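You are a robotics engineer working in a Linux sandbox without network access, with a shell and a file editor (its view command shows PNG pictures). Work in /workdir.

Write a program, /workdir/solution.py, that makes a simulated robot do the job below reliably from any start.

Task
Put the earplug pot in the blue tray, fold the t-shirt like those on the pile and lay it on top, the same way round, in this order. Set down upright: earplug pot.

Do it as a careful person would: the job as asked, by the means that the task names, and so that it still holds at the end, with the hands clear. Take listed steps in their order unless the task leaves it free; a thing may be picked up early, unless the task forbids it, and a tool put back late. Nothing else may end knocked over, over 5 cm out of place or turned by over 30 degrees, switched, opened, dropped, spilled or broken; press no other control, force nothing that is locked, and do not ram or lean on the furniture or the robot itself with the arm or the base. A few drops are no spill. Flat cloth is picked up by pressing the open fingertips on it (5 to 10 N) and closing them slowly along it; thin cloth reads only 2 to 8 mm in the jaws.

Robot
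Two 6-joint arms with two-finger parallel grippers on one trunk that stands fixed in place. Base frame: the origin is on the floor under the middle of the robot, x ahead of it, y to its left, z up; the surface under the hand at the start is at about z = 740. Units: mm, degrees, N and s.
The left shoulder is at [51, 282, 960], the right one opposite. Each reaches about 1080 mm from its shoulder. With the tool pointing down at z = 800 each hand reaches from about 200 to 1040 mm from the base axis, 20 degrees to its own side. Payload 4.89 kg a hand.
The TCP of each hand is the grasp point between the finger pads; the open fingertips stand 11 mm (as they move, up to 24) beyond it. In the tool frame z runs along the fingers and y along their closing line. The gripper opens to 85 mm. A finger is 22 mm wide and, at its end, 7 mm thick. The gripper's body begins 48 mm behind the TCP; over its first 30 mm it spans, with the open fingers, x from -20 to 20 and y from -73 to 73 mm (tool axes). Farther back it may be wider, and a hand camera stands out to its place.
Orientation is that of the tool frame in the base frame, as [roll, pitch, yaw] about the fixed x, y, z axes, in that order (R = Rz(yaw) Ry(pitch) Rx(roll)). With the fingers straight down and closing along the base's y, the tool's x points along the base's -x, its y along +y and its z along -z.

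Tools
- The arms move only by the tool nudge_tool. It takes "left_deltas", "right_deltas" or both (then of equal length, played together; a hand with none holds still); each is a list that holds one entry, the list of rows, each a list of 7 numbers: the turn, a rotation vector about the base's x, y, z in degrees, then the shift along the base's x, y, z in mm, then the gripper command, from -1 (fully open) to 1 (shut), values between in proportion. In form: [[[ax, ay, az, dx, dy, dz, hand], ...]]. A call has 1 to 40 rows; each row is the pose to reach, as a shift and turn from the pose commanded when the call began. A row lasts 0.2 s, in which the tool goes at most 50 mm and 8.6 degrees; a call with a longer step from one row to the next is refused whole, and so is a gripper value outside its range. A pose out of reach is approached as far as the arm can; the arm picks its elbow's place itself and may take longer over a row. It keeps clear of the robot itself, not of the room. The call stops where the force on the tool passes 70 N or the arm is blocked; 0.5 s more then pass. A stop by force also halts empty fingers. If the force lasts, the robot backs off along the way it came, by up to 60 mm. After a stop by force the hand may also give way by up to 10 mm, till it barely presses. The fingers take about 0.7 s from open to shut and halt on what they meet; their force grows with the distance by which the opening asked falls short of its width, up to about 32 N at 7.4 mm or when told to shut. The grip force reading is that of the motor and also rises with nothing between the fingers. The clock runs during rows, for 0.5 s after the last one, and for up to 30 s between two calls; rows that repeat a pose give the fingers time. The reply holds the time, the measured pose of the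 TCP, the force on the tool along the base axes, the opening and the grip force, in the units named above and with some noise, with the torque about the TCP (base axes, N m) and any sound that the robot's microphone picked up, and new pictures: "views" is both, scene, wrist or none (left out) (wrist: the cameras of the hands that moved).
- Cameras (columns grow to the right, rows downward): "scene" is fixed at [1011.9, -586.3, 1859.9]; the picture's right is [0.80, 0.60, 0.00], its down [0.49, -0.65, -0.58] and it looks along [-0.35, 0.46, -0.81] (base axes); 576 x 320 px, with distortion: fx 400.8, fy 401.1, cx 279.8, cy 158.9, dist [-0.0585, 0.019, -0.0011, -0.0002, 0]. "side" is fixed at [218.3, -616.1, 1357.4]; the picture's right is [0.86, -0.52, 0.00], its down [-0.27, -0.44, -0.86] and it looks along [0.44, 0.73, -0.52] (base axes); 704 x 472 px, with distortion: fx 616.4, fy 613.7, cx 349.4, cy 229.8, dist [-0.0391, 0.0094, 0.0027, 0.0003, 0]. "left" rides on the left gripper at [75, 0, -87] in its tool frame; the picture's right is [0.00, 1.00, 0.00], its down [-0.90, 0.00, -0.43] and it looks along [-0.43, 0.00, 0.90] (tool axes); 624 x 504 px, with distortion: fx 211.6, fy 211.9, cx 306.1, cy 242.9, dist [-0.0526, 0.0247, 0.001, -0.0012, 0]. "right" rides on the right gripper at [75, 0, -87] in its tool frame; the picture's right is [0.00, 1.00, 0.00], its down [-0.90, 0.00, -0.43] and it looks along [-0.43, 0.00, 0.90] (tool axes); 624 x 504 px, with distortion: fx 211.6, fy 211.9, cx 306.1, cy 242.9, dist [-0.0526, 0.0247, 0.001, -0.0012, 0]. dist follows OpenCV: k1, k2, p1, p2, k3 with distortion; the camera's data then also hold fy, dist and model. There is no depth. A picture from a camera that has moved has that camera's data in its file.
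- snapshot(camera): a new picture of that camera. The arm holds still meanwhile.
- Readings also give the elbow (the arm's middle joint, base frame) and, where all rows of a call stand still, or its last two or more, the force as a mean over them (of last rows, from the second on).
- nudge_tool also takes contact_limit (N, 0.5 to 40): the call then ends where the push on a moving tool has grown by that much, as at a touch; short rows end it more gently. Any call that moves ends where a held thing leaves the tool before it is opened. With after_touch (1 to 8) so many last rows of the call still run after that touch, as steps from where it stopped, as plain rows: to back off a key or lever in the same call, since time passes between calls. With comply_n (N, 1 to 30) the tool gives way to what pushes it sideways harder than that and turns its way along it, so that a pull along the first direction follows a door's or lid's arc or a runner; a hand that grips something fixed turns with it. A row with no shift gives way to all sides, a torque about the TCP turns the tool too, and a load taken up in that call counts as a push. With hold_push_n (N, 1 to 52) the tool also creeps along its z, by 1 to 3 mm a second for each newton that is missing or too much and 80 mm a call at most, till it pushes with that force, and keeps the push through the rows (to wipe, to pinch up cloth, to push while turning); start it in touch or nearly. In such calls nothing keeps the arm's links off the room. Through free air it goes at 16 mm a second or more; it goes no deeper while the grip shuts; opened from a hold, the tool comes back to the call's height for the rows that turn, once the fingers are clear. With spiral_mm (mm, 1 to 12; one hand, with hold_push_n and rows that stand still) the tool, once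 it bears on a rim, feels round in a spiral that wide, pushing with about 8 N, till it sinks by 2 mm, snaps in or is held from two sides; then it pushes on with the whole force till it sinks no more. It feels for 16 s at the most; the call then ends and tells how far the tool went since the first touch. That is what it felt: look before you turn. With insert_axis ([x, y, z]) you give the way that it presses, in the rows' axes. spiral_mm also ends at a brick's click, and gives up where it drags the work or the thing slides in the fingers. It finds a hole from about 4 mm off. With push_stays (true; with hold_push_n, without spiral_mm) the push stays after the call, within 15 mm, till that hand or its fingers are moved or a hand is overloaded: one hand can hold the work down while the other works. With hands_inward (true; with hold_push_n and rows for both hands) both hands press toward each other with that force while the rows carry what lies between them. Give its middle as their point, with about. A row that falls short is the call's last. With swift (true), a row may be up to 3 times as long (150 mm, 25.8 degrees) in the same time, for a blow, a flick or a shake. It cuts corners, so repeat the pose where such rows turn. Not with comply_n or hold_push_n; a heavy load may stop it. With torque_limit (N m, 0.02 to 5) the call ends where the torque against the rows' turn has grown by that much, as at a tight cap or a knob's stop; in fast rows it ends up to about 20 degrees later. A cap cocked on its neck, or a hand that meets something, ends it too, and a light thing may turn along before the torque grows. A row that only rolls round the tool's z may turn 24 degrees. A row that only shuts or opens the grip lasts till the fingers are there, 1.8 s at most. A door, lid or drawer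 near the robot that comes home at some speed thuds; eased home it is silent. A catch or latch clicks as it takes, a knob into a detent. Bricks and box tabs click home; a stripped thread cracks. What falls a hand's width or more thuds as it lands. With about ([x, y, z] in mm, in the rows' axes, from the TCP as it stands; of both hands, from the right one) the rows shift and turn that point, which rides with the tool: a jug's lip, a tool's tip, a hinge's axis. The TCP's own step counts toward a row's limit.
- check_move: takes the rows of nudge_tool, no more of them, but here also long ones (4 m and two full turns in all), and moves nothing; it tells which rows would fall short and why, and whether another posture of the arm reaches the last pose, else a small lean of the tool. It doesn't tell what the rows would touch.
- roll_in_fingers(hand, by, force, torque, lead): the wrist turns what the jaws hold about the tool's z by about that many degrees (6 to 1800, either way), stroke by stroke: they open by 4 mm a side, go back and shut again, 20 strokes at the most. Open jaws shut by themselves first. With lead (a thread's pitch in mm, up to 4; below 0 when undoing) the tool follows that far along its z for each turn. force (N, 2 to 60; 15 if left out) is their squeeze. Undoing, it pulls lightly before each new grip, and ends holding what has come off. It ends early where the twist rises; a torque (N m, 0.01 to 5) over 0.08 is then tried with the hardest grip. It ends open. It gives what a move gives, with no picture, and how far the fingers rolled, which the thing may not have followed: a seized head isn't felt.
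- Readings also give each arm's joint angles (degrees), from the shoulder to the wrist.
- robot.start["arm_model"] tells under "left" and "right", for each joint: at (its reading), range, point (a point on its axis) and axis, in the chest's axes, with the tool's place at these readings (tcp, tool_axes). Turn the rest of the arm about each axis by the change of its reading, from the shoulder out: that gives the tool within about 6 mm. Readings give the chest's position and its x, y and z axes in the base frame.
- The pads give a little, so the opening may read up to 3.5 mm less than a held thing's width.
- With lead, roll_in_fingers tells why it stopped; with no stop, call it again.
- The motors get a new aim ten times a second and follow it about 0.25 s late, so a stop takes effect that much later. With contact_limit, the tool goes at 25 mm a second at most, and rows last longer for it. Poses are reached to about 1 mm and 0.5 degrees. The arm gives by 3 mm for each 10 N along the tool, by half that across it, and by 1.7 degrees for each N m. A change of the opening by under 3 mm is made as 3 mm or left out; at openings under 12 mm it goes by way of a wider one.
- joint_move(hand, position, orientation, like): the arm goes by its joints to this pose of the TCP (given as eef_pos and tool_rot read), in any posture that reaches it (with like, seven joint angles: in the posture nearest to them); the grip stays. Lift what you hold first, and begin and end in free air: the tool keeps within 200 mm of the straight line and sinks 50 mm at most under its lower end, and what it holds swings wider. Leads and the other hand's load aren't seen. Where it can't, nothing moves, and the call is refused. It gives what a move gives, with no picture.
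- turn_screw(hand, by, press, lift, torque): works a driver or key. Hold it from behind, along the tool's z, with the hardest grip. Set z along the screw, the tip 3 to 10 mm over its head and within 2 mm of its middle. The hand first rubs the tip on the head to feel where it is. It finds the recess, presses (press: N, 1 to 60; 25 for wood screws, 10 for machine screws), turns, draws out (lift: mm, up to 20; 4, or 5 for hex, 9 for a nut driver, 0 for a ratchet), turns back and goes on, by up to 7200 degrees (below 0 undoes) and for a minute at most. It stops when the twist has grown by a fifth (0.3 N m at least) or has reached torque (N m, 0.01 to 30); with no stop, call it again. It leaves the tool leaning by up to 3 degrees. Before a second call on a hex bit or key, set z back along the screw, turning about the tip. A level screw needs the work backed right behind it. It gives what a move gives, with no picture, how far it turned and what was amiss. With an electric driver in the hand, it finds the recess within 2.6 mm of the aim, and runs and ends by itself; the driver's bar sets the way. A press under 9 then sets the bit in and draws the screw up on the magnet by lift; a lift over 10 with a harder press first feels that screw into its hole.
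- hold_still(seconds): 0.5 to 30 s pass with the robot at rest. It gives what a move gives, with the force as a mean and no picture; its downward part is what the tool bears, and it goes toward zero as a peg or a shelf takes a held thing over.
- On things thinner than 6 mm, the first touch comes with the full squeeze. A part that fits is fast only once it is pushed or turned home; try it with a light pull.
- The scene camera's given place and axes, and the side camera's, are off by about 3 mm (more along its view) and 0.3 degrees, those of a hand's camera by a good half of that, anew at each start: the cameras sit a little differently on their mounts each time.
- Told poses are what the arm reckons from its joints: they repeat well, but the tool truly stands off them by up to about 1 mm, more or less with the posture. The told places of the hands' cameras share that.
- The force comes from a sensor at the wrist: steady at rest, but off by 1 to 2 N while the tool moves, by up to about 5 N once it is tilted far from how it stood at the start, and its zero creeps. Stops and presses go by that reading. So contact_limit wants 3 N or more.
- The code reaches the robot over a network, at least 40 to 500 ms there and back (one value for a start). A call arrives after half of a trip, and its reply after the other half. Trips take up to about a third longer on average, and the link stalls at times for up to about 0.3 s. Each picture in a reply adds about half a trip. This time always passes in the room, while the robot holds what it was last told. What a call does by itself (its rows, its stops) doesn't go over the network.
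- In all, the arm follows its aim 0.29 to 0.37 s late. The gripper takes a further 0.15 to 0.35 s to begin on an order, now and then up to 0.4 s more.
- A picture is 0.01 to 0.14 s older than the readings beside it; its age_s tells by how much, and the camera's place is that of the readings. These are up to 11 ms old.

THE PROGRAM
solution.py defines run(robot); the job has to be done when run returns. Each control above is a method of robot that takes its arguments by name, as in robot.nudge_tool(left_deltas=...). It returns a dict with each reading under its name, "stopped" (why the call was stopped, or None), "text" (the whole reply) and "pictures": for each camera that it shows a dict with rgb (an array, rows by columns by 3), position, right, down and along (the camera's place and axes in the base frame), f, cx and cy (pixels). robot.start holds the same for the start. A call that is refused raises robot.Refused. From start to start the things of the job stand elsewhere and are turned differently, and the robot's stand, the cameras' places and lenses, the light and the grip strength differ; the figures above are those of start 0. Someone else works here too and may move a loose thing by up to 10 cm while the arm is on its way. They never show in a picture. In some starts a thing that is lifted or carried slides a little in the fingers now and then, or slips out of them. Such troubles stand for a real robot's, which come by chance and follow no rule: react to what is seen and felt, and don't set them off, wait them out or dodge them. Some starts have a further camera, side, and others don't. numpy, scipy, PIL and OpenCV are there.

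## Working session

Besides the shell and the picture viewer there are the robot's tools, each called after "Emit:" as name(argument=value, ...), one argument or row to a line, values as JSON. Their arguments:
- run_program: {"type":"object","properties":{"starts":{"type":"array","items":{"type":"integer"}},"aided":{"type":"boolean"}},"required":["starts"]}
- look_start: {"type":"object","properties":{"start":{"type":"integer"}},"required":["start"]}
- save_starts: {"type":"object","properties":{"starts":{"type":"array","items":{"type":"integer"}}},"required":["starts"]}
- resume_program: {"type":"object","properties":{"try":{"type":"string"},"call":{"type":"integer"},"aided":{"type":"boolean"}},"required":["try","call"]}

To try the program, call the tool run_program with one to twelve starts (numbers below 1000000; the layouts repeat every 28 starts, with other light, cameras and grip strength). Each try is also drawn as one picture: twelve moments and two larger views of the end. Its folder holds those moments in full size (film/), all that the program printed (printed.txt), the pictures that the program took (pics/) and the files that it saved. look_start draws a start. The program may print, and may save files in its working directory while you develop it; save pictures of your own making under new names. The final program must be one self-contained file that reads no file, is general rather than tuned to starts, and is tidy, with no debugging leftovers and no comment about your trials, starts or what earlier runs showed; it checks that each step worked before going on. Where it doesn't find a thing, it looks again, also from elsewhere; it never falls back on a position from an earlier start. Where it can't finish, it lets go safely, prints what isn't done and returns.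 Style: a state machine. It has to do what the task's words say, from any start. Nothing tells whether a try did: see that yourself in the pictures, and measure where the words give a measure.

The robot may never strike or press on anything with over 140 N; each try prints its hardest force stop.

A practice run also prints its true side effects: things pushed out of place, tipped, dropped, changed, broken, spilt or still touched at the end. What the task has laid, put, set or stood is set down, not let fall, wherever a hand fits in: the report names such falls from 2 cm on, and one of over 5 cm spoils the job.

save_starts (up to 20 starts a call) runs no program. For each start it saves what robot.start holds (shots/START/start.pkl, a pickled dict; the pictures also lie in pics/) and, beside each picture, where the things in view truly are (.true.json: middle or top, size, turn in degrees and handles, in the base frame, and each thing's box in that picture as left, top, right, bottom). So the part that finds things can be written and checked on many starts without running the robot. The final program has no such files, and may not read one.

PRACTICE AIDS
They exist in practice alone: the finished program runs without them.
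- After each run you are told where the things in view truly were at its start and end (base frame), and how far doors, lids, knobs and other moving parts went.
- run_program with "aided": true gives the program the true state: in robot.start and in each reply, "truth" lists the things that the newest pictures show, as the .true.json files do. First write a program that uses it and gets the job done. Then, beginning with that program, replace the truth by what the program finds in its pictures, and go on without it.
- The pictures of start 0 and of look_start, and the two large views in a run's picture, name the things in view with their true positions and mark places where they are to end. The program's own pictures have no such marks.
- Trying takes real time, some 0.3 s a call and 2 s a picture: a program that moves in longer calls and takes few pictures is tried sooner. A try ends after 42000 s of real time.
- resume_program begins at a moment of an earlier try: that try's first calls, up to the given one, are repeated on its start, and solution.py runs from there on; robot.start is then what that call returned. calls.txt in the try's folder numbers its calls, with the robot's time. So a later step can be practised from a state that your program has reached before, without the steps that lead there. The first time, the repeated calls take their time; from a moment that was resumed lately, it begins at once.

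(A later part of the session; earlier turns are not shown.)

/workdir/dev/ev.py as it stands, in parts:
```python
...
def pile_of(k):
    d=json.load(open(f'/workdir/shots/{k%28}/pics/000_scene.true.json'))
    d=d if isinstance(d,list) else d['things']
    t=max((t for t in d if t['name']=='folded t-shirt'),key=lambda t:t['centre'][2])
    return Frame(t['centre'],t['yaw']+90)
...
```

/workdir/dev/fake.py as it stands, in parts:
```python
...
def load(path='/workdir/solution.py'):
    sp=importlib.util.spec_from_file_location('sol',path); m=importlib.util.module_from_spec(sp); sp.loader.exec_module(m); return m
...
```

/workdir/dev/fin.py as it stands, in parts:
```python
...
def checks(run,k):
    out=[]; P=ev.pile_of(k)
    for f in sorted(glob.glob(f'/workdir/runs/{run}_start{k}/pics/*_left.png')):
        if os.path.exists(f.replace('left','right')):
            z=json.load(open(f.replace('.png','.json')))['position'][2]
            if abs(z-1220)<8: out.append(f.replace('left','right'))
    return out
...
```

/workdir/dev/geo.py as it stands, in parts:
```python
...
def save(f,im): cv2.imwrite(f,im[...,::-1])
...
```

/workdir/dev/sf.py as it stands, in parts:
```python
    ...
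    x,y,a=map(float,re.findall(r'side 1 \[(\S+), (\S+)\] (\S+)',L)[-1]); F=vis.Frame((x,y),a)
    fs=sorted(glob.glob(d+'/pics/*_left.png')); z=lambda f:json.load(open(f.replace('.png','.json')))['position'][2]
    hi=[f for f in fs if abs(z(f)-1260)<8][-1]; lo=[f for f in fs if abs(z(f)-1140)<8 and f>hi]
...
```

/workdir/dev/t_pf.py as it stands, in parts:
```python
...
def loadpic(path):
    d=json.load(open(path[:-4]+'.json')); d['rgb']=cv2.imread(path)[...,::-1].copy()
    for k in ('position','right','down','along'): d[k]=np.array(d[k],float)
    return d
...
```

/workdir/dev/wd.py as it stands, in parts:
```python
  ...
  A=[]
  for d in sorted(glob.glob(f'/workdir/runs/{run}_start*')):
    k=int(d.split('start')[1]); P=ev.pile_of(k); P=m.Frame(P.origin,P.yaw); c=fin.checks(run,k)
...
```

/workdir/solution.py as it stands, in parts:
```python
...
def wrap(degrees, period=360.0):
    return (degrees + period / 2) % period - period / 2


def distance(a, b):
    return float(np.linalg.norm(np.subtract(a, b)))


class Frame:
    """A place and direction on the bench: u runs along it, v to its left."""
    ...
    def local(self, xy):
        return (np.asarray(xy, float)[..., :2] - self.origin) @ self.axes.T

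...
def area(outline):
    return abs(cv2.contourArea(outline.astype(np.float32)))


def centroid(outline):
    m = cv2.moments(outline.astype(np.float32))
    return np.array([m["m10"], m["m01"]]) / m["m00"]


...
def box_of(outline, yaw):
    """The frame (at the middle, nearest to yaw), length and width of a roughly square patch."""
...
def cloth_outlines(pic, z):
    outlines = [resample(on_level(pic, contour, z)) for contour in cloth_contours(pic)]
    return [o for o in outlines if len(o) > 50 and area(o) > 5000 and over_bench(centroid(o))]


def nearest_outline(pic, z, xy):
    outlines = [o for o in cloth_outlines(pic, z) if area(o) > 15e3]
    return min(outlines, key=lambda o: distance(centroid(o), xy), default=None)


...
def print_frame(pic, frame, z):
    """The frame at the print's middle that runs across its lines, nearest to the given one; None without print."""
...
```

View /workdir/dev/o.png

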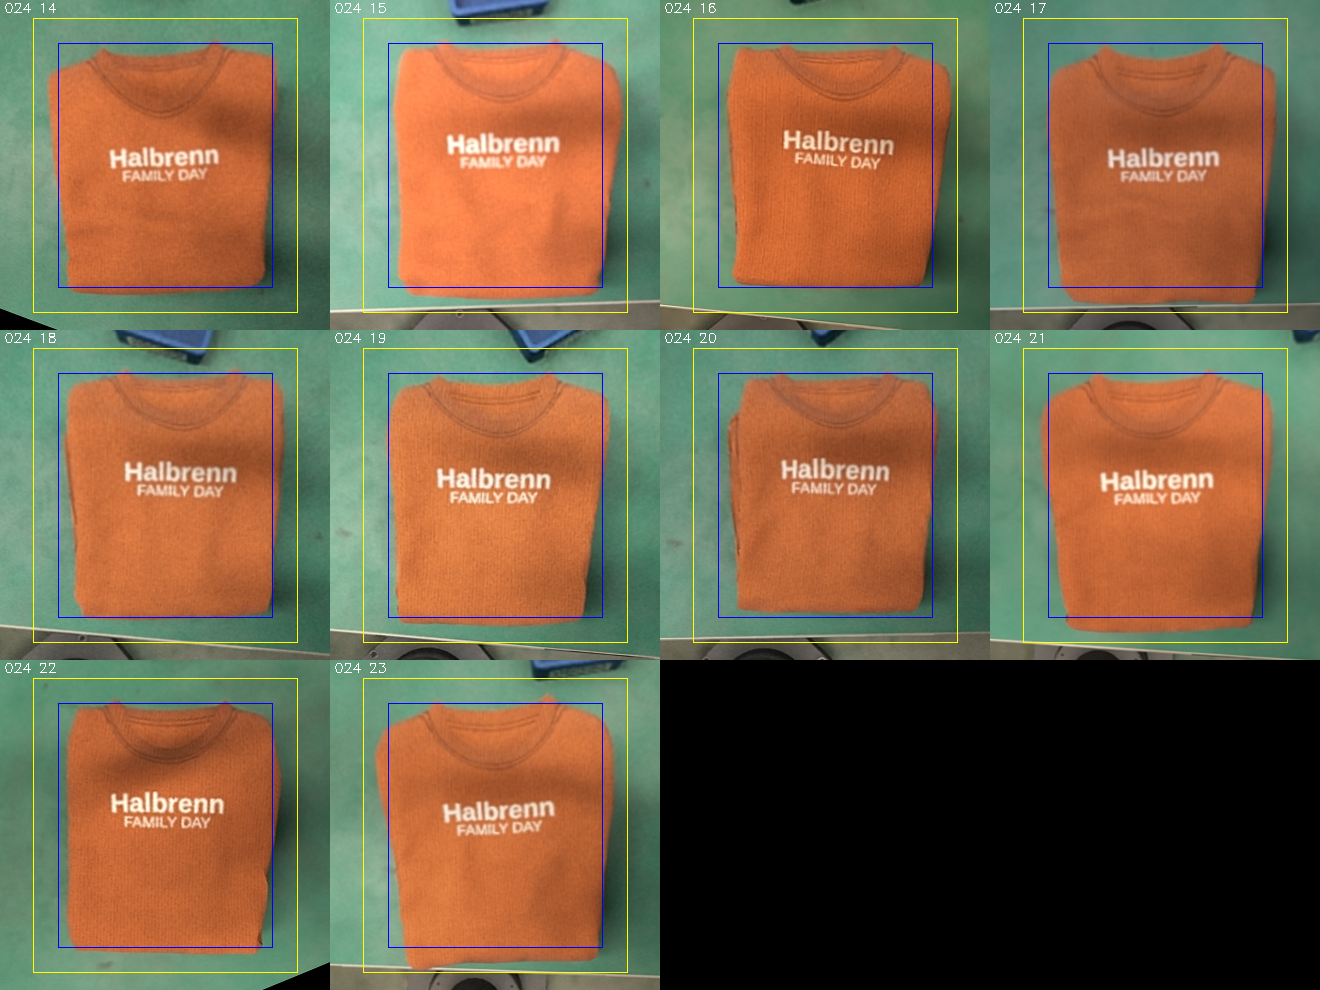

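View /workdir/dev/o2.png

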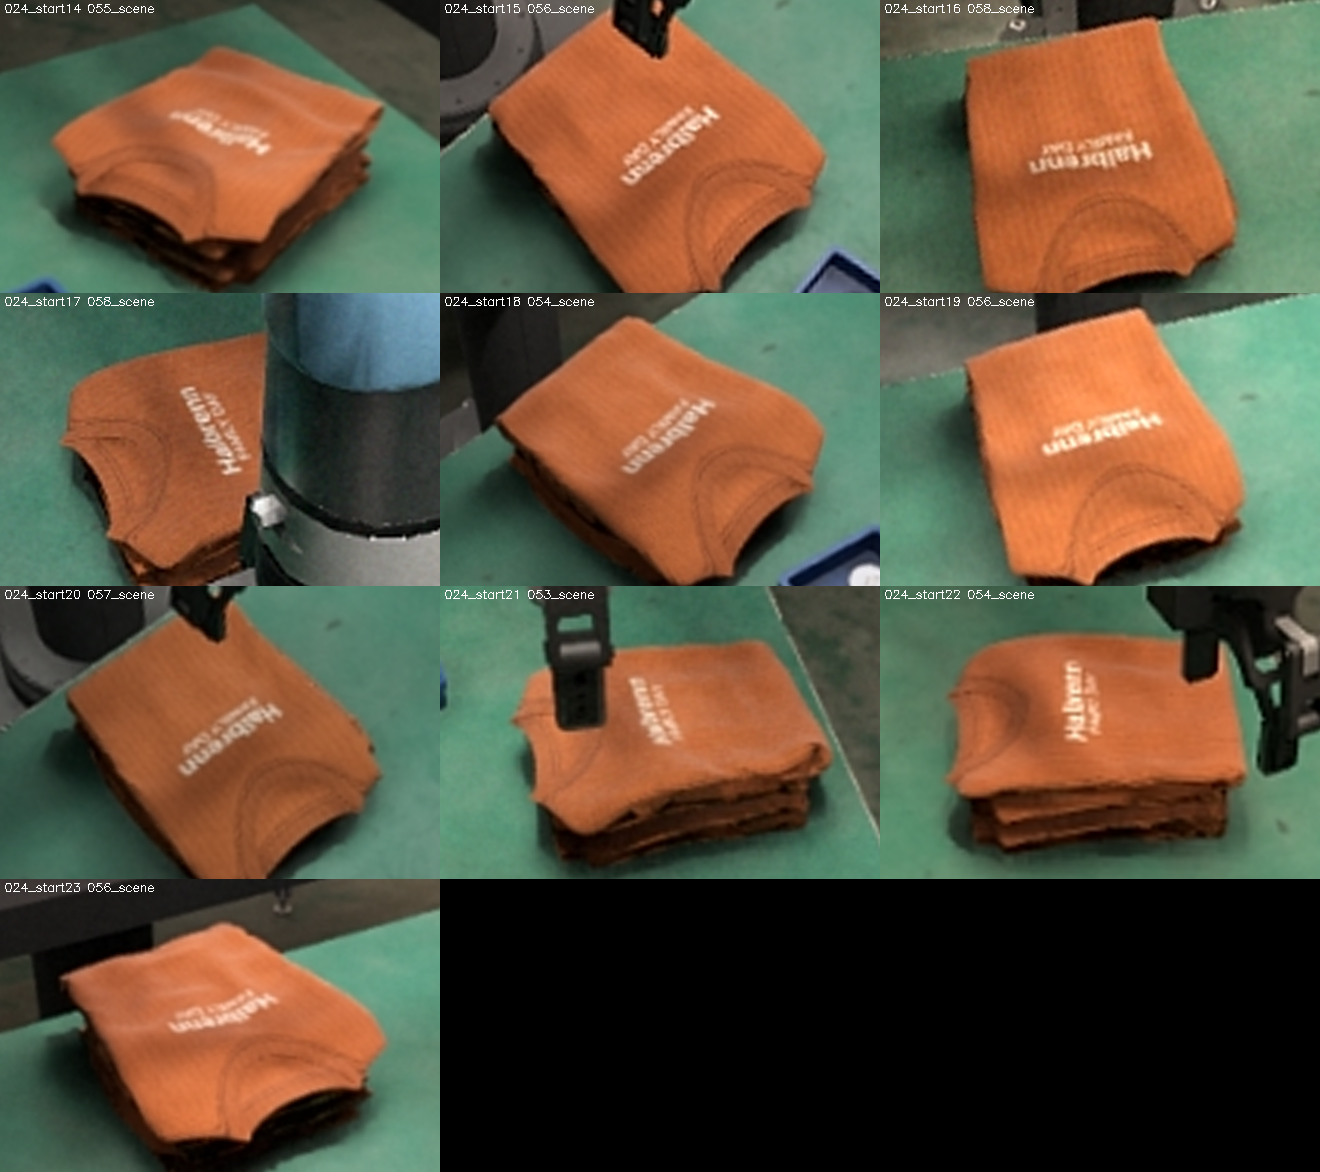

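```bash
cd /workdir/dev; cat ev.py | head -40; cat nk2.py | head -20; cat geo.py | head -60; cat ../shots/23/pics/000_scene.true.json; ls ../runs/024_start23/film; ls ../runs/024_start23/pics | tail -12; tail -12 ../runs/024_start23/calls.txt
```

```text
# usage: ev.py RUN k k ... : final true corners of the laid shirt in the frame of the pile's top shirt
import sys,json,re,numpy as np,glob
from vis import Frame
def pile_of(k):
    d=json.load(open(f'/workdir/shots/{k%28}/pics/000_scene.true.json'))
    d=d if isinstance(d,list) else d['things']
    t=max((t for t in d if t['name']=='folded t-shirt'),key=lambda t:t['centre'][2])
    return Frame(t['centre'],t['yaw']+90)
def arr(s,key):
    m=re.search(key+r': (\[\[.*?\]\]|\[.*?\]|\d+)',s); return np.array(eval(m.group(1)))
if __name__=='__main__':
  for k in map(int,sys.argv[2:]):
    P=pile_of(k)
    for l in open(f'/workdir/runs/{sys.argv[1]}_start{k}/log.txt'):
        if l.startswith('pile'): a=eval(re.search(r'\[.*?\]',l).group(0)); print(k,'pile seen',P.local(a).round(0),l.split(']')[1].strip(),'true yaw',P.yaw) if '-v' in sys.argv else None; seen=P.local(a).round(0)
        if l.startswith('final') and 'cor' in l:
            c=arr(l,'cor'); uv=P.local(c); o=np.argsort(np.arctan2(uv[:,1],uv[:,0]))
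            print(k,'seen',seen,'cen',P.local(arr(l,'cen')).round(0),'neck',P.local(arr(l,'nec')).round(0),'top',arr(l,'top'),'cor',np.c_[uv,c[:,2]][o].round().astype(int).tolist(),'hem',P.local(arr(l,'own')[:2]).round().astype(int).tolist())
import sys,glob,re,os,importlib.util
from geo import *
import ev,fin
sp=importlib.util.spec_from_file_location('m','/workdir/solution.py'); m=importlib.util.module_from_spec(sp); sp.loader.exec_module(m)
def cases():
    for d in sorted(glob.glob('/workdir/runs/0[012]*_start*')):
        run,k=os.path.basename(d).split('_start'); k=int(k)
        if int(run)<14 or int(run) in (19,20) or k%28>13: continue
        P=ev.pile_of(k); P=m.Frame(P.origin,P.yaw)
        if os.path.exists(d+'/pics/002_right.png'): yield 'pile',run,k,loadpic(d+'/pics/002_right.png'),P,795
        c=fin.checks(run,k)
        if c and int(run)>=17: yield 'laid',run,k,loadpic(c[0]),P,817
if __name__=='__main__':
    R={'pile':[],'laid':[]}
    for kind,run,k,p,P,z in cases():
        s=[m.neckline(p,P.moved((0,0),a),z) for a in (0,180)]; pf=m.print_frame(p,P,z)
        R[kind].append((round(s[0]-s[1],3),round(s[0],3),round(s[1],3),run,k,None if pf is None else round(P.local(pf.origin)[0])))
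    for kind,r in R.items():
        r.sort(); print(kind,len(r),'median',np.median([x[0] for x in r])); [print('  ',x) for x in r[:8]]
        print('  print u',np.percentile([x[5] for x in r if x[5] is not None],[0,10,50,90,100]))
import pickle,sys,numpy as np,cv2,json
def load(i): return pickle.load(open(f'/workdir/shots/{i}/start.pkl','rb'))
def loadpic(path):
    p=json.load(open(path.replace('.png','.json')))
    p={k:(np.array(v) if isinstance(v,list) else v) for k,v in p.items()}
    p['rgb']=cv2.imread(path)[...,::-1].copy(); return p
def project(p,P):
    P=np.asarray(P,float); d=P-p['position']
    z=d@p['along']; z=np.where(z<1,np.nan,z)
    x=d@p['right']/z; y=d@p['down']/z
    k=p.get('dist',np.zeros(5)); r2=x*x+y*y
    s=1+k[0]*r2+k[1]*r2*r2+k[4]*r2**3
    xd=x*s+2*k[2]*x*y+k[3]*(r2+2*x*x); yd=y*s+k[2]*(r2+2*y*y)+2*k[3]*x*y
    return np.stack([p['f']*xd+p['cx'],p.get('fy',p['f'])*yd+p['cy']],-1)
def ortho(p,z,x0,x1,y0,y1,res=1.0,interp=cv2.INTER_CUBIC):
    # rows: x from x1 (top) to x0 ; cols: y from y1 (left) to y0
    xs=np.arange(x1,x0,-res); ys=np.arange(y1,y0,-res)
    X,Y=np.meshgrid(xs,ys,indexing='ij')
    uv=np.nan_to_num(project(p,np.stack([X,Y,np.full_like(X,z)],-1)),nan=-10).astype(np.float32)
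    return cv2.remap(p['rgb'],uv[...,0],uv[...,1],interp)
def grid(im,x1,y1,res,step=50):
    im=im.copy(); h,w=im.shape[:2]
    for x in range(int(x1//step*step),int(x1-h*res),-step):
        r=int(round((x1-x)/res)); ov=im.copy(); cv2.line(ov,(0,r),(w,r),(255,255,255),1); im=cv2.addWeighted(ov,.25,im,.75,0); cv2.putText(im,str(x),(0,r-2),0,.35,(255,255,0),1)
    for y in range(int(y1//step*step),int(y1-w*res),-step):
        c=int(round((y1-y)/res)); ov=im.copy(); cv2.line(ov,(c,0),(c,h),(255,255,255),1); im=cv2.addWeighted(ov,.25,im,.75,0); cv2.putText(im,str(y),(c+1,10),0,.35,(255,255,0),1)
    return im
def save(f,im): cv2.imwrite(f,im[...,::-1])
def tile(ims,n):
    h=max(i.shape[0] for i in ims); w=max(i.shape[1] for i in ims); r=(len(ims)+n-1)//n
    M=np.zeros((r*h,n*w,3),np.uint8)
    for k,im in enumerate(ims):
        if im.ndim==2: im=np.dstack([im]*3)
        M[k//n*h:k//n*h+im.shape[0],k%n*w:k%n*w+im.shape[1]]=im
    return M
{"time_s": 0.0, "things": [{"name": "earplug pot", "centre": [717.0, -14.0, 766.0], "size": [34.0, 34.0, 52.0], "yaw": -116.0, "tilt": 0, "foot_top_z": [740.0, 792.0], "box": [296, 208, 311, 234]}, {"name": "tray", "top": [716.0, -133.0, 744.0], "size": [92.0, 92.0], "yaw": -80.0}, {"name": "small t-shirt", "centre": [641.0, 387.0, 742.0], "corners": [[777.0, 656.0, 743.0], [388.0, 578.0, 742.0], [375.0, 213.0, 742.0], [758.0, 108.0, 743.0]], "top_z": 749.0, "own_corners": [[375.0, 213.0, 742.0], [388.0, 578.0, 742.0], [777.0, 656.0, 743.0], [758.0, 108.0, 743.0]], "lies_open": 1.0, "neck": [865.0, 379.0, 742.0], "box": [288, 108, 469, 215]}, {"name": "folded t-shirt", "centre": [470.0, -53.0, 792.0], "size": [215.0, 244.0, 21.0], "yaw": -88.0, "tilt": 0, "foot_top_z": [781.0, 802.0], "box": [182, 140, 285, 207]}, {"name": "blue tray",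 "centre": [716.0, -133.0, 757.0], "size": [108.0, 108.0, 35.0], "yaw": -80.0, "tilt": 0, "foot_top_z": [740.0, 775.0], "box": [225, 217, 296, 282]}, {"name": "folded t-shirt", "centre": [478.0, -46.0, 771.0], "size": [215.0, 244.0, 21.0], "yaw": -87.0, "tilt": 0, "foot_top_z": [759.0, 783.0], "box": [185, 166, 287, 212]}, {"name": "folded t-shirt", "centre": [470.0, -54.0, 750.0], "size": [215.0, 244.0, 21.0], "yaw": -90.0, "tilt": 0, "foot_top_z": [738.0, 762.0], "box": [184, 169, 283, 218]}, {"name": "carton", "centre": [1000.0, -250.0, 810.0], "size": [300.0, 200.0, 140.0], "yaw": -94.0, "tilt": 0, "foot_top_z": [740.0, 880.0], "box": [240, 263, 414, 330]}]}00_0s.png
01_7s.png
02_23s.png
03_29s.png
04_46s.png
05_57s.png
06_69s.png
07_87s.png
08_102s.png
09_114s.png
10_138s.png
11_147s.png
039_right.json
039_right.png
039_scene.json
039_scene.png
040_scene.json
040_scene.png
056_left.json
056_left.png
056_right.json
056_right.png
056_scene.json
056_scene.png
33 110.8 s nudge_tool
34 113.6 s nudge_tool
35 118.1 s nudge_tool
36 122.7 s nudge_tool
37 129.5 s nudge_tool
38 131.2 s nudge_tool
39 134.6 s nudge_tool
40 135.9 s nudge_tool
41 137.9 s nudge_tool
42 141.4 s nudge_tool
43 142.8 s nudge_tool
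44 146.4 s nudge_tool
```

View /workdir/runs/024_start23/film.png

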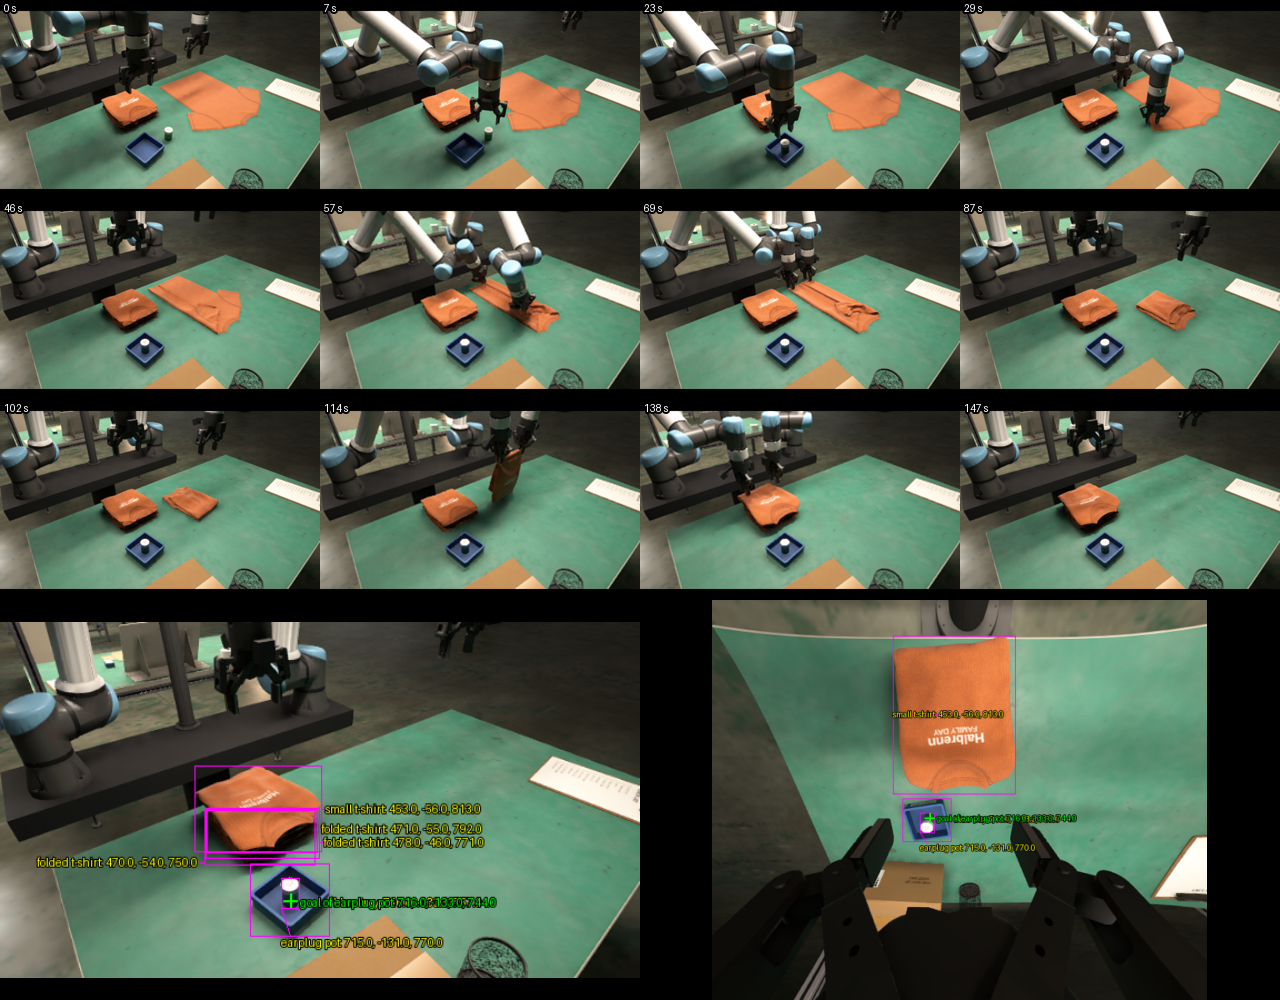

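```bash
cd /workdir/dev; cat > ex.py <<'E'
# extents of the laid shirt and the size of the pack before it was lifted
from nk2 import *
import json
def pack_pic(d):
    c=[f for f in sorted(glob.glob(d+'/pics/*_left.png')) if os.path.exists(f.replace('left','scene')) and abs(json.load(open(f.replace('.png','.json')))['position'][2]-1140)<45 and f<last]
    return c[-1]
A=[]
for run in sys.argv[1:]:
  for d in sorted(glob.glob(f'/workdir/runs/{run}_start*')):
    k=int(d.split('start')[1]); P=ev.pile_of(k); P=m.Frame(P.origin,P.yaw); c=fin.checks(run,k)
    if not c: continue
    last=c[0].replace('right','left')
    p=loadpic(c[0]); o=m.nearest_outline(p,816,P.origin); u,v=P.local(o).T
    back=[np.median(u[(u<0)&(np.abs(v-a)<8)]) for a in (70,0,-70)]
    pf=m.print_frame(p,P,822); pu,pv=P.local(pf.origin)
    q=loadpic(pack_pic(d)); oo=[x for x in m.cloth_outlines(q,749) if m.area(x)>25e3 and m.distance(m.centroid(x),P.origin)>150]
    oo=max(oo,key=m.area); fr,L,W=m.box_of(oo,P.yaw+180); uu,vv=fr.local(oo).T
    row=(k,L,W,np.ptp(uu),*back,u.min(),u.max(),pu,pv,m.wrap(pf.yaw-P.yaw),v.max(),v.min(),P.origin[0],P.origin[1],P.yaw)
    A.append(row); print(run,' '.join(f'{x:5.0f}' for x in row))
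A=np.array(A); np.save('ex.npy',A)
print('        k     L     W   Lptp  backL backM backR umin umax  prU   prV  prYaw vmax  vmin  px py pyaw')
print('mean',' '.join(f'{x:5.0f}' for x in A.mean(0))); print('sd  ',' '.join(f'{x:5.1f}' for x in A.std(0)))
E
python ex.py 022 023 024; grep -n "LAY_END\|HEM_SHORT" ../runs/022_start29/solution.py ../runs/023_start56/solution.py | head; cat ../runs/023_start56/log.txt | cut -c1-400
```

```text
022   112   164   132   348  -120  -123  -121  -123   129    23    -8    -1   107  -125   497  -256     6
../runs/022_start29/solution.py:37:HEM_SHORT = 18.0  # the hem is laid this far short of the shoulders
../runs/022_start29/solution.py:39:LAY_END = 34.0  # from the fold to the fingertips, once the shirt is laid
../runs/022_start29/solution.py:1054:        land = u.max() - HEM_SHORT - EDGE_INSET
../runs/022_start29/solution.py:1164:        first, last = self.pile_size[0] / 2 + 20, LAY_END - self.pack_size[0] / 2
../runs/023_start56/solution.py:38:HEM_SHORT = 18.0  # the hem is laid this far short of the shoulders
../runs/023_start56/solution.py:40:LAY_END = 34.0  # from the fold to the fingertips, once the shirt is laid
../runs/023_start56/solution.py:1057:        land = u.max() - HEM_SHORT - EDGE_INSET
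../runs/023_start56/solution.py:1167:        first, last = self.pile_size[0] / 2 + 20, LAY_END - self.pack_size[0] / 2
variant {HANG_SLACK: 10.5}
== survey
  t=2.6 (9) survey: r [540,-424,1049] d[0,0,0] s506 F[0.3,0.6,-0.4] w85.2 g0.1  
      true earplug pot (800, -77, 766, 0)
      true folded t-shirt (497, -256, 792, 0)
      true blue tray (749, -209, 757, 0)
  t=4.9 (18) survey/look: l [590,258,1149] d[-1,0,0] s632 F[0.1,0.0,0.2] w85.2 g0.0 | r [540,-260,1049] d[-1,0,0] s526 F[0.5,-0.1,0.4] w85.2 g0.0  
pile [494.8, -263.1] 7.2 (236.1, 208.1) 800.0 True
== seek_pot
found [799.4, -80.6] None [750.3, -215.0] 25.0
== aim_at_pot
  t=9.2 (34) aim_at_pot: l [676,519,1079] d[1,-1,0] s638 F[0.4,0.6,-0.1] w85.2 g0.0 | r [799,-82,827] d[0,-1,0] s715 F[0.3,0.1,0.1] w66.5 g0.0  
  t=11.3 (41) aim_at_pot: r [799,-82,806] d[1,1,-1] s710 F[0.3,-0.1,0.2] w66.5 g0.0  
pot ([798.4, -82.8], None) lean 0
== grip_pot
  t=14.2 (49) grip_pot: r [798,-83,758] d[0,0,1] s703 F[0.3,0.3,0.0] w66.5 g0.2  
  t=16.2 (58) grip_pot: r [798,-83,757] d[0,-1,0] s703 F[0.1,0.4,0.5] w33.2 g20.2  
      true earplug pot (801, -83, 766, 0)
== carry_pot
  t=18.4 (68) carry_pot: r [750,-215,804] d[0,0,0] s617 F[0.2,-0.1,0.0] w33.2 g20.9  
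      true earplug pot (753, -215, 813, 0)
== set_pot
  t=19.6 (74) set_pot: r [748,-214,800] d[0,1,0] s614 F[0.3,0.1,-0.2] w33.2 g20.3  
      true earplug pot (750, -214, 809, 0)
  t=22.4 (86) set_pot: r [748,-215,761] d[1,0,12] s608 F[-0.2,0.0,0.9] w33.2 g20.1 FAIL stopped in row 11 (right hand): the force on the tool changed by as much as was asked; the
      true earplug pot (751, -214, 770, 0)
== leave_pot
  t=25.4 (96) leave_pot: r [748,-215,836] d[0,0,0] s621 F[0.1,-0.2,-0.6] w46.4 g0.1  
== seek_pot
found [751.3, -219.2] None [747.6, -214.3] 25.0
== view_shirt
  t=29.1 (107) see_cloth/look: l [590,259,1149] d[0,1,0] s632 F[0.0,-0.8,0.0] w85.2 g0.1 | r [539,-263,1049] d[-1,0,0] s525 F[0.2,0.1,-0.3] w85.2 g0.1  
shirt [327.4, 234.2] 3.7 181.0 496.1 0.76 bench 301.4 pull to [331.2, 174.3] 3.7
== fold_side
  t=32.7 (122) fold_side/pinch: l [692,7,745] d[0,-1,0] s645 F[-0.1,0.0,0.5] w34.3 g0.0 | r [358,64,745] d[-1,0,0] s455 F[0.1,-0.1,-0.2] w34.0 g0.1  
  t=36.1 (312) fold_side/pinch: l [699,20,742] d[-1,-1,-3] s643 F[-0.7,-1.7,5.8] w2.7 g16.5 | r [359,79,743] d[2,0,-2] s467 F[0.6,-1.3,4.5] w3.2 g40.9  
  t=37.9 (504) fold_side/carry: l [704,-38,745] d[0,1,-4] s681 F[-0.1,0.6,0.7] w2.7 g15.8 | r [361,13,747] d[0,0,-2] s414 F[0.1,0.2,-0.1] w3.2 g40.2  
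  t=41.5 (870) fold_side/carry: l [686,227,761] d[-1,0,1] s508 F[0.7,-0.9,0.1] w2.7 g16.1 | r [353,138,758] d[0,0,0] s648 F[0.1,-0.6,-0.8] w3.2 g40.7  
  t=46.4 (1024) fold_side/release: l [686,252,808] d[1,0,0] s511 F[1.0,0.0,0.5] w0.0 g33.6 | r [351,162,805] d[0,0,0] s675 F[-0.1,-1.0,-1.1] w0.0 g29.4  
== check_side
  t=50.0 (1041) see_cloth/look: l [596,187,1149] d[0,0,0] s653 F[0.0,-0.3,-0.1] w84.8 g0.1 | r [539,-263,1049] d[0,0,0] s525 F[0.4,0.1,0.0] w84.8 g0.1  
side -1 [325.3, 167.6] 5.2 {-1: (96.2, 99.8, 101.7), 1: (181.1, 181.4, 271.8)} ({cen: [582,228,744], cor: [[806,113,750],[686,481,742],[309,352,742],[336,79,753]], top: 766, own: [[335,152,757],[309,352,742],[686,481,742],[710,257,757]], nec: [807,216,742]})
== fold_side
  t=54.5 (1064) fold_side/pinch: l [648,447,745] d[0,-1,0] s476 F[-0.4,-0.3,0.8] w34.0 g0.1 | r [329,341,744] d[0,0,-1] s698 F[-0.1,0.2,-0.3] w34.3 g0.0  
  t=57.9 (1227) fold_side/pinch: l [657,436,742] d[0,1,-3] s486 F[-0.8,0.7,4.8] w4.4 g6.3 | r [332,327,742] d[1,1,-2] s685 F[-0.6,1.9,7.0] w4.4 g13.9  
  t=61.5 (1410) fold_side/carry: l [681,182,766] d[0,-1,-2] s627 F[-0.1,1.2,0.1] w4.4 g5.4 | r [341,206,755] d[-1,-1,-3] s466 F[0.9,0.8,0.2] w4.1 g12.9  
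  t=66.1 (1544) fold_side/release: l [683,158,813] d[0,1,0] s647 F[-0.6,1.1,-1.0] w0.0 g29.9 | r [344,181,802] d[0,0,0] s446 F[0.5,0.7,0.0] w0.0 g31.3  
== check_side
  t=69.7 (1559) see_cloth/look: l [589,184,1149] d[0,0,0] s650 F[0.0,-0.9,0.9] w84.8 g0.0 | r [540,-263,1049] d[0,0,0] s525 F[0.2,0.1,-0.2] w85.2 g0.1  
side 1 [321.4, 168.5] 5.8 {-1: (97.0, 101.2, 103.8), 1: (93.8, 96.3, 96.8)} ({cen: [582,195,747], cor: [[804,117,750],[793,306,747],[315,260,742],[335,79,753]], top: 775, own: [[333,153,757],[325,190,758],[715,151,767],[709,261,750]], nec: [804,221,742]})
== fold_half
  t=73.5 (1586) fold_half/pinch: l [322,240,747] d[-1,0,0] s183 F[0.0,1.0,0.9] w36.0 g0.2 | r [339,97,747] d[0,1,0] s461 F[0.1,-0.5,0.3] w36.0 g0.0  
  t=77.0 (1749) fold_half/pinch: l [340,242,743] d[1,0,-4] s196 F[-1.5,0.0,5.5] w4.4 g7.4 | r [355,98,743] d[1,0,-4] s470 F[-1.0,-0.3,5.4] w4.4 g7.1  
  t=81.8 (2009) fold_half/carry: l [763,282,766] d[-1,0,-2] s657 F[-0.7,-0.5,-0.4] w4.1 g4.9 | r [777,136,766] d[0,-1,-2] s788 F[-0.3,0.8,0.6] w4.1 g6.7  
  t=86.3 (2190) fold_half/release: l [772,283,820] d[1,0,0] s673 F[-0.1,0.0,0.4] w0.0 g33.3 | r [784,123,817] d[0,0,-1] s786 F[0.3,0.4,-0.4] w0.0 g30.2  
== check_half
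  t=90.1 (2204) see_cloth/look: l [747,202,1029] d[-1,-1,0] s695 F[-0.8,-0.8,1.0] w85.2 g0.0 | r [539,-264,1049] d[-1,0,0] s525 F[0.2,0.2,-0.2] w85.2 g0.0  
pack [695.1, 201.2] 10.6 (249.0, 200.8) 0.93 ({cen: [686,202,752], cor: [[820,125,747],[795,313,745],[560,276,758],[600,88,754]], top: 778, own: [[792,197,745],[782,244,744],[737,153,752],[716,262,746]], nec: [812,229,742]})
folded True
== turn_round
  t=95.2 (2229) turn_round: l [696,202,749] d[1,1,0] s561 F[0.5,0.7,0.9] w85.2 g0.0  
  t=102.2 (2654) turn_round: l [646,162,736] d[1,0,-13] s529 F[0.6,0.0,7.2] w86.4 g2.3  
  t=103.4 (2748) see_cloth/look: l [646,162,838] d[-54,1,-191] s667 F[0.9,0.4,0.2] w85.2 g0.1 | r [540,-263,1049] d[0,0,0] s525 F[0.3,0.1,-0.5] w85.2 g0.0 FAIL stopped in row 4 (left hand): the held thing left the tool; the commanded pose is now the 
  t=106.3 (2772) see_cloth/look: l [700,162,1029] d[0,0,0] s667 F[0.2,0.2,0.1] w85.2 g0.1 | r [540,-263,1049] d[0,0,0] s525 F[0.1,0.1,-0.5] w85.2 g0.0  
pack [641.5, 155.5] -175.2 (252.3, 197.9) 0.92 ({cen: [653,160,752], cor: [[771,76,758],[749,264,752],[527,250,748],[533,60,747]], top: 776, own: [[547,173,745],[557,133,744],[605,211,750],[617,103,746]], nec: [523,145,742]})
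== turn_round
== lift_pack
pile [494.4, -263.0] 7.1 (236.0, 208.1) 800.0 True
  t=110.3 (2819) lift_pack/pinch: l [745,242,752] d[0,0,0] s630 F[0.3,0.5,0.0] w49.6 g0.1 | r [759,86,752] d[-1,-1,0] s753 F[0.2,0.5,0.2] w49.6 g0.0  
  t=114.4 (3194) lift_pack/pinch: l [722,239,747] d[0,-1,-5] s608 F[2.0,-0.6,6.4] w7.7 g39.3 | r [736,87,747] d[0,3,-5] s731 F[1.8,0.9,6.5] w8.3 g21.2  
  t=117.1 (3425) lift_pack/carry: l [609,230,980] d[-2,1,-3] s581 F[0.3,-0.8,0.0] w7.1 g37.7 | r [624,74,978] d[-1,0,-4] s692 F[0.3,0.8,-0.9] w7.7 g19.7  
hanging ({cen: [607,159,890], cor: [[629,59,983],[610,253,997],[546,247,809],[560,82,805]], top: 1004, own: [[585,204,792],[605,126,788],[593,212,836],[621,111,837]], nec: [610,160,753]})
== lay_pack
  t=121.8 (3648) lay_pack/carry: l [621,-165,1051] d[0,0,0] s785 F[0.1,-0.2,-0.7] w7.1 g37.7 | r [641,-326,1051] d[0,0,0] s593 F[0.0,1.2,-0.2] w7.7 g18.8  
hanging ({cen: [627,-242,959], cor: [[647,-352,863],[619,-139,895],[569,-150,876],[587,-329,871]], top: 1075, own: [[609,-191,861],[628,-293,852],[618,-203,892],[642,-283,907]], nec: [638,-243,826]})
  t=126.2 (3959) lay_pack/carry: l [393,-194,824] d[0,0,0] s561 F[1.1,-0.7,1.2] w7.1 g37.0 | r [413,-355,824] d[0,0,0] s182 F[0.5,0.1,0.5] w7.7 g18.2  
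hanging ({cen: [487,-261,816], cor: [[617,-359,798],[588,-143,809],[384,-173,842],[408,-365,840]], top: 847, own: [[561,-196,806],[589,-299,809],[551,-217,819],[548,-295,821]], nec: [616,-245,803]})
  t=132.3 (4239) lay_pack/release: l [347,-200,873] d[0,0,-1] s562 F[0.5,0.7,0.1] w0.0 g30.3 | r [378,-358,877] d[-1,0,0] s210 F[0.3,-1.1,-0.1] w0.0 g30.7  
== pat_pack
  t=134.1 (4245) pat_pack: l [388,-194,863] d[0,0,1] s607 F[-0.2,-0.4,0.8] w24.0 g0.0 | r [409,-355,863] d[0,0,1] s283 F[-0.1,-0.2,-0.2] w24.5 g0.0  
  t=137.3 (4371) pat_pack: l [388,-195,811] d[0,0,7] s594 F[-1.2,-0.3,2.7] w24.0 g0.5 | r [408,-356,811] d[0,0,7] s253 F[-0.1,0.0,2.0] w24.5 g0.8 FAIL stopped in row 12 (right hand): the force on the tool changed by as much as was asked; the
  t=138.6 (4452) pat_pack: l [388,-195,861] d[0,0,-1] s607 F[-0.2,0.5,-0.3] w24.0 g0.0 | r [408,-355,862] d[0,0,0] s283 F[0.2,-0.3,-0.4] w24.5 g0.1  
  t=140.0 (4455) pat_pack: l [440,-188,863] d[0,0,1] s628 F[-0.5,0.8,0.6] w40.0 g0.1 | r [461,-349,862] d[0,0,0] s330 F[-0.3,0.2,-0.3] w40.5 g0.1  
  t=143.3 (4577) pat_pack: l [440,-188,811] d[0,0,7] s615 F[0.4,0.7,2.8] w40.0 g0.0 | r [461,-349,810] d[0,0,6] s305 F[-0.2,-0.3,3.0] w40.5 g0.0 FAIL stopped in row 12 (left hand): the force on the tool changed by as much as was asked; the 
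  t=144.6 (4658) pat_pack: l [441,-188,861] d[0,1,-1] s628 F[-0.4,-0.5,0.0] w40.0 g0.1 | r [461,-349,861] d[0,0,-1] s330 F[-0.1,-0.3,-0.6] w40.5 g0.0  
== check_pile
  t=148.4 (4676) check_pile/look: l [590,258,1110] d[0,0,1] s604 F[-0.1,0.4,0.6] w85.2 g0.0 | r [539,-263,1049] d[0,0,0] s525 F[-0.1,-0.1,-0.2] w85.2 g0.1  
final [[8.3, 8.6], [5.0, 3.6]] [11.5, -2.5] -1.41 True ({cen: [486,-261,814], cor: [[618,-359,800],[589,-143,809],[361,-177,820],[381,-366,813]], top: 834, own: [[562,-196,805],[589,-299,808],[552,-217,819],[548,-295,821]], nec: [614,-245,804]})
full ({name: small t-shirt, centre: (486.0, -261.0, 814.0), corners: ((618.0, -359.0, 800.0), (589.0, -143.0, 809.0), (361.0, -177.0, 820.0), (381.0, -366.0, 813.0)), top_z: 834.0, own_corners: ((562.0, -196.0, 805.0), (589.0, -299.0, 808.0), (552.0, -217.0, 819.0), (548.0, -295.0, 821.0)), lies_open: 0.30, neck: (614.0, -245.0, 804.0)})
== seek_pot
found [750.4, -221.9] None [750.2, -215.0] 25.0Traceback (most recent call last):
  File "/workdir/dev/ex.py", line 17, in <module>
    oo=max(oo,key=m.area); fr,L,W=m.box_of(oo,P.yaw+180); uu,vv=fr.local(oo).T
ValueError: max() iterable argument is empty
```

```bash
cd /workdir/dev; python - <<'E'
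import glob,json
for d in ['024_start23','022_start112','022_start118']:
  print(d)
  for f in sorted(glob.glob(f'/workdir/runs/{d}/pics/*_left.json')):
    print(f[-13:], [round(x) for x in json.load(open(f))['position']])
E
```

```text
024_start23
000_left.json [466, 306, 1068]
002_left.json [568, 378, 1258]
003_left.json [598, 520, 1190]
012_left.json [569, 378, 1259]
020_left.json [539, 244, 1260]
027_left.json [534, 244, 1260]
034_left.json [665, 259, 1140]
039_left.json [575, 250, 1136]
056_left.json [569, 377, 1219]
022_start112
000_left.json [541, 309, 1068]
002_left.json [511, 262, 1260]
003_left.json [600, 520, 1190]
012_left.json [511, 262, 1260]
020_left.json [517, 179, 1260]
026_left.json [513, 179, 1259]
033_left.json [677, 195, 1140]
037_left.json [628, 155, 1137]
041_left.json [616, -86, 1165]
052_left.json [512, 262, 1220]
022_start118
000_left.json [625, 295, 1094]
002_left.json [636, 206, 1260]
003_left.json [599, 521, 1190]
012_left.json [636, 207, 1259]
020_left.json [635, 181, 1260]
026_left.json [629, 180, 1260]
034_left.json [726, 183, 1140]
039_left.json [645, 125, 1137]
043_left.json [638, -104, 1154]
054_left.json [637, 208, 1220]
```

```bash
cd /workdir/dev; sed -i 's/-1140)<45/-1139)<8/' ex.py; python ex.py 022 023 024
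```

```text
022   112   255   208   262  -120  -123  -121  -123   129    23    -8    -1   107  -125   497  -256     6
022   114   246   200   254  -118  -120  -116  -120   127    14    -6     1   112  -126   511  -250    -1
022   115   253   194   260  -122  -122  -119  -123   129    16     7     0   116  -105   521  -281     5
022   117   297   107   481  -120  -119  -114  -121   130    20     4     3   110  -110   520  -308     2
022   118   254   208   262  -124  -123  -121  -124   128    17     3    -1   111  -112   528  -282     5
022   119   244   198   252  -113  -114  -112  -116   130    14    -9    -0   100  -123   578  -292    -2
022   121   255   199   263  -127  -125  -123  -127   130    16     0     2   110  -126   501  -198    -7
022   123   254   206   262  -122  -120  -117  -122   129    15    17     3   124  -109   558  -166     0
022   125   246   197   254  -130  -129  -125  -130   120     4     0     2   113  -118   589  -362    -2
022    29   248   212   256  -132  -129  -120  -132   127    13    15     3   126  -106   482  -114    -1
022    32   253   202   261  -119  -123  -123  -124   123    15    -7    -0   110  -119   547  -110    -3
022    38   253   195   261  -122  -120  -117  -123   127    22    -5    -2   113  -119   585  -369   -14
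023    56   252   198   260  -133  -132  -131  -134   123     8    -9    -0   105  -121   497  -256     6
023    58   250   200   257  -121  -120  -118  -122   128    17     1     2   115  -103   511  -250    -1
023    62   255   196   265  -132  -137  -136  -138   123     7     2     1   107  -119   528  -282     5
023    65   246   194   255  -121  -126  -123  -126   124    11     2    -0   107  -117   501  -198    -7
023    66   255   194   265  -125  -130  -130  -132   125    18     0    -1   101  -122   585  -369   -14
023    67   247   193   255  -122  -123  -123  -124   124    11    -5    -2   100  -112   558  -166     0
023    84   249   187   256  -111  -113  -109  -113   129    29     3    -1   112  -106   497  -256     6
023    86   252   190   259  -129  -130  -126  -130   124    14     4    -0   108  -111   511  -250    -1
023    90   247   191   254  -120  -121  -117  -122   127    16     1    -1   109  -114   528  -282     5
023    93   253   193   260  -129  -130  -127  -130   127    16     0     3   109  -104   501  -198    -7
023    94   257   186   265  -134  -131  -130  -134   127    13    -5    -1   104  -118   585  -369   -14
023    95   251   184   259  -121  -123  -120  -123   125    22    -6     1    94  -115   558  -166     0
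024    14   246   191   253  -128  -128  -123  -129   123     3     5     1   117  -111   541  -269    20
024    15   254   196   263  -130  -133  -130  -134   124    15    -2    -0   102  -127   615  -150    -2
024    16   248   191   256  -119  -122  -122  -123   120    17    -9    -4    98  -125   632  -161     6
024    17   256   196   263  -136  -138  -136  -139   121     2    -6     0   108  -120   564  -107    -1
024    18   248   191   255  -122  -123  -121  -123   124    17   -11    -1   101  -118   620  -241     5
024    19   247   184   255  -127  -129  -126  -130   122    10     6    -1   108  -113   571  -151     5
024    20   246   185   255  -115  -116  -116  -117   121    20    -6    -2    97  -112   569  -213    -1
024    21   257   192   265  -135  -136  -132  -137   124     9     1     1   114  -116   481  -140     4
024    22   254   196   263  -125  -127  -128  -128   124    17     2    -1    98  -115   543  -157   -22
024    23   261   196   268  -145  -137  -135  -145   129     9    -1     3   120  -118   470   -53     2
        k     L     W   Lptp  backL backM backR umin umax  prU   prV  prYaw vmax  vmin  px py pyaw
mean    67   253   193   266  -125  -126  -123  -127   125    14    -1     0   108  -116   541  -226    -1
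sd    40.0   8.7  16.2  37.6   7.0   6.3   6.8   6.9   3.0   5.7   6.3   1.7   7.3   6.6  41.8  80.6   7.6
```

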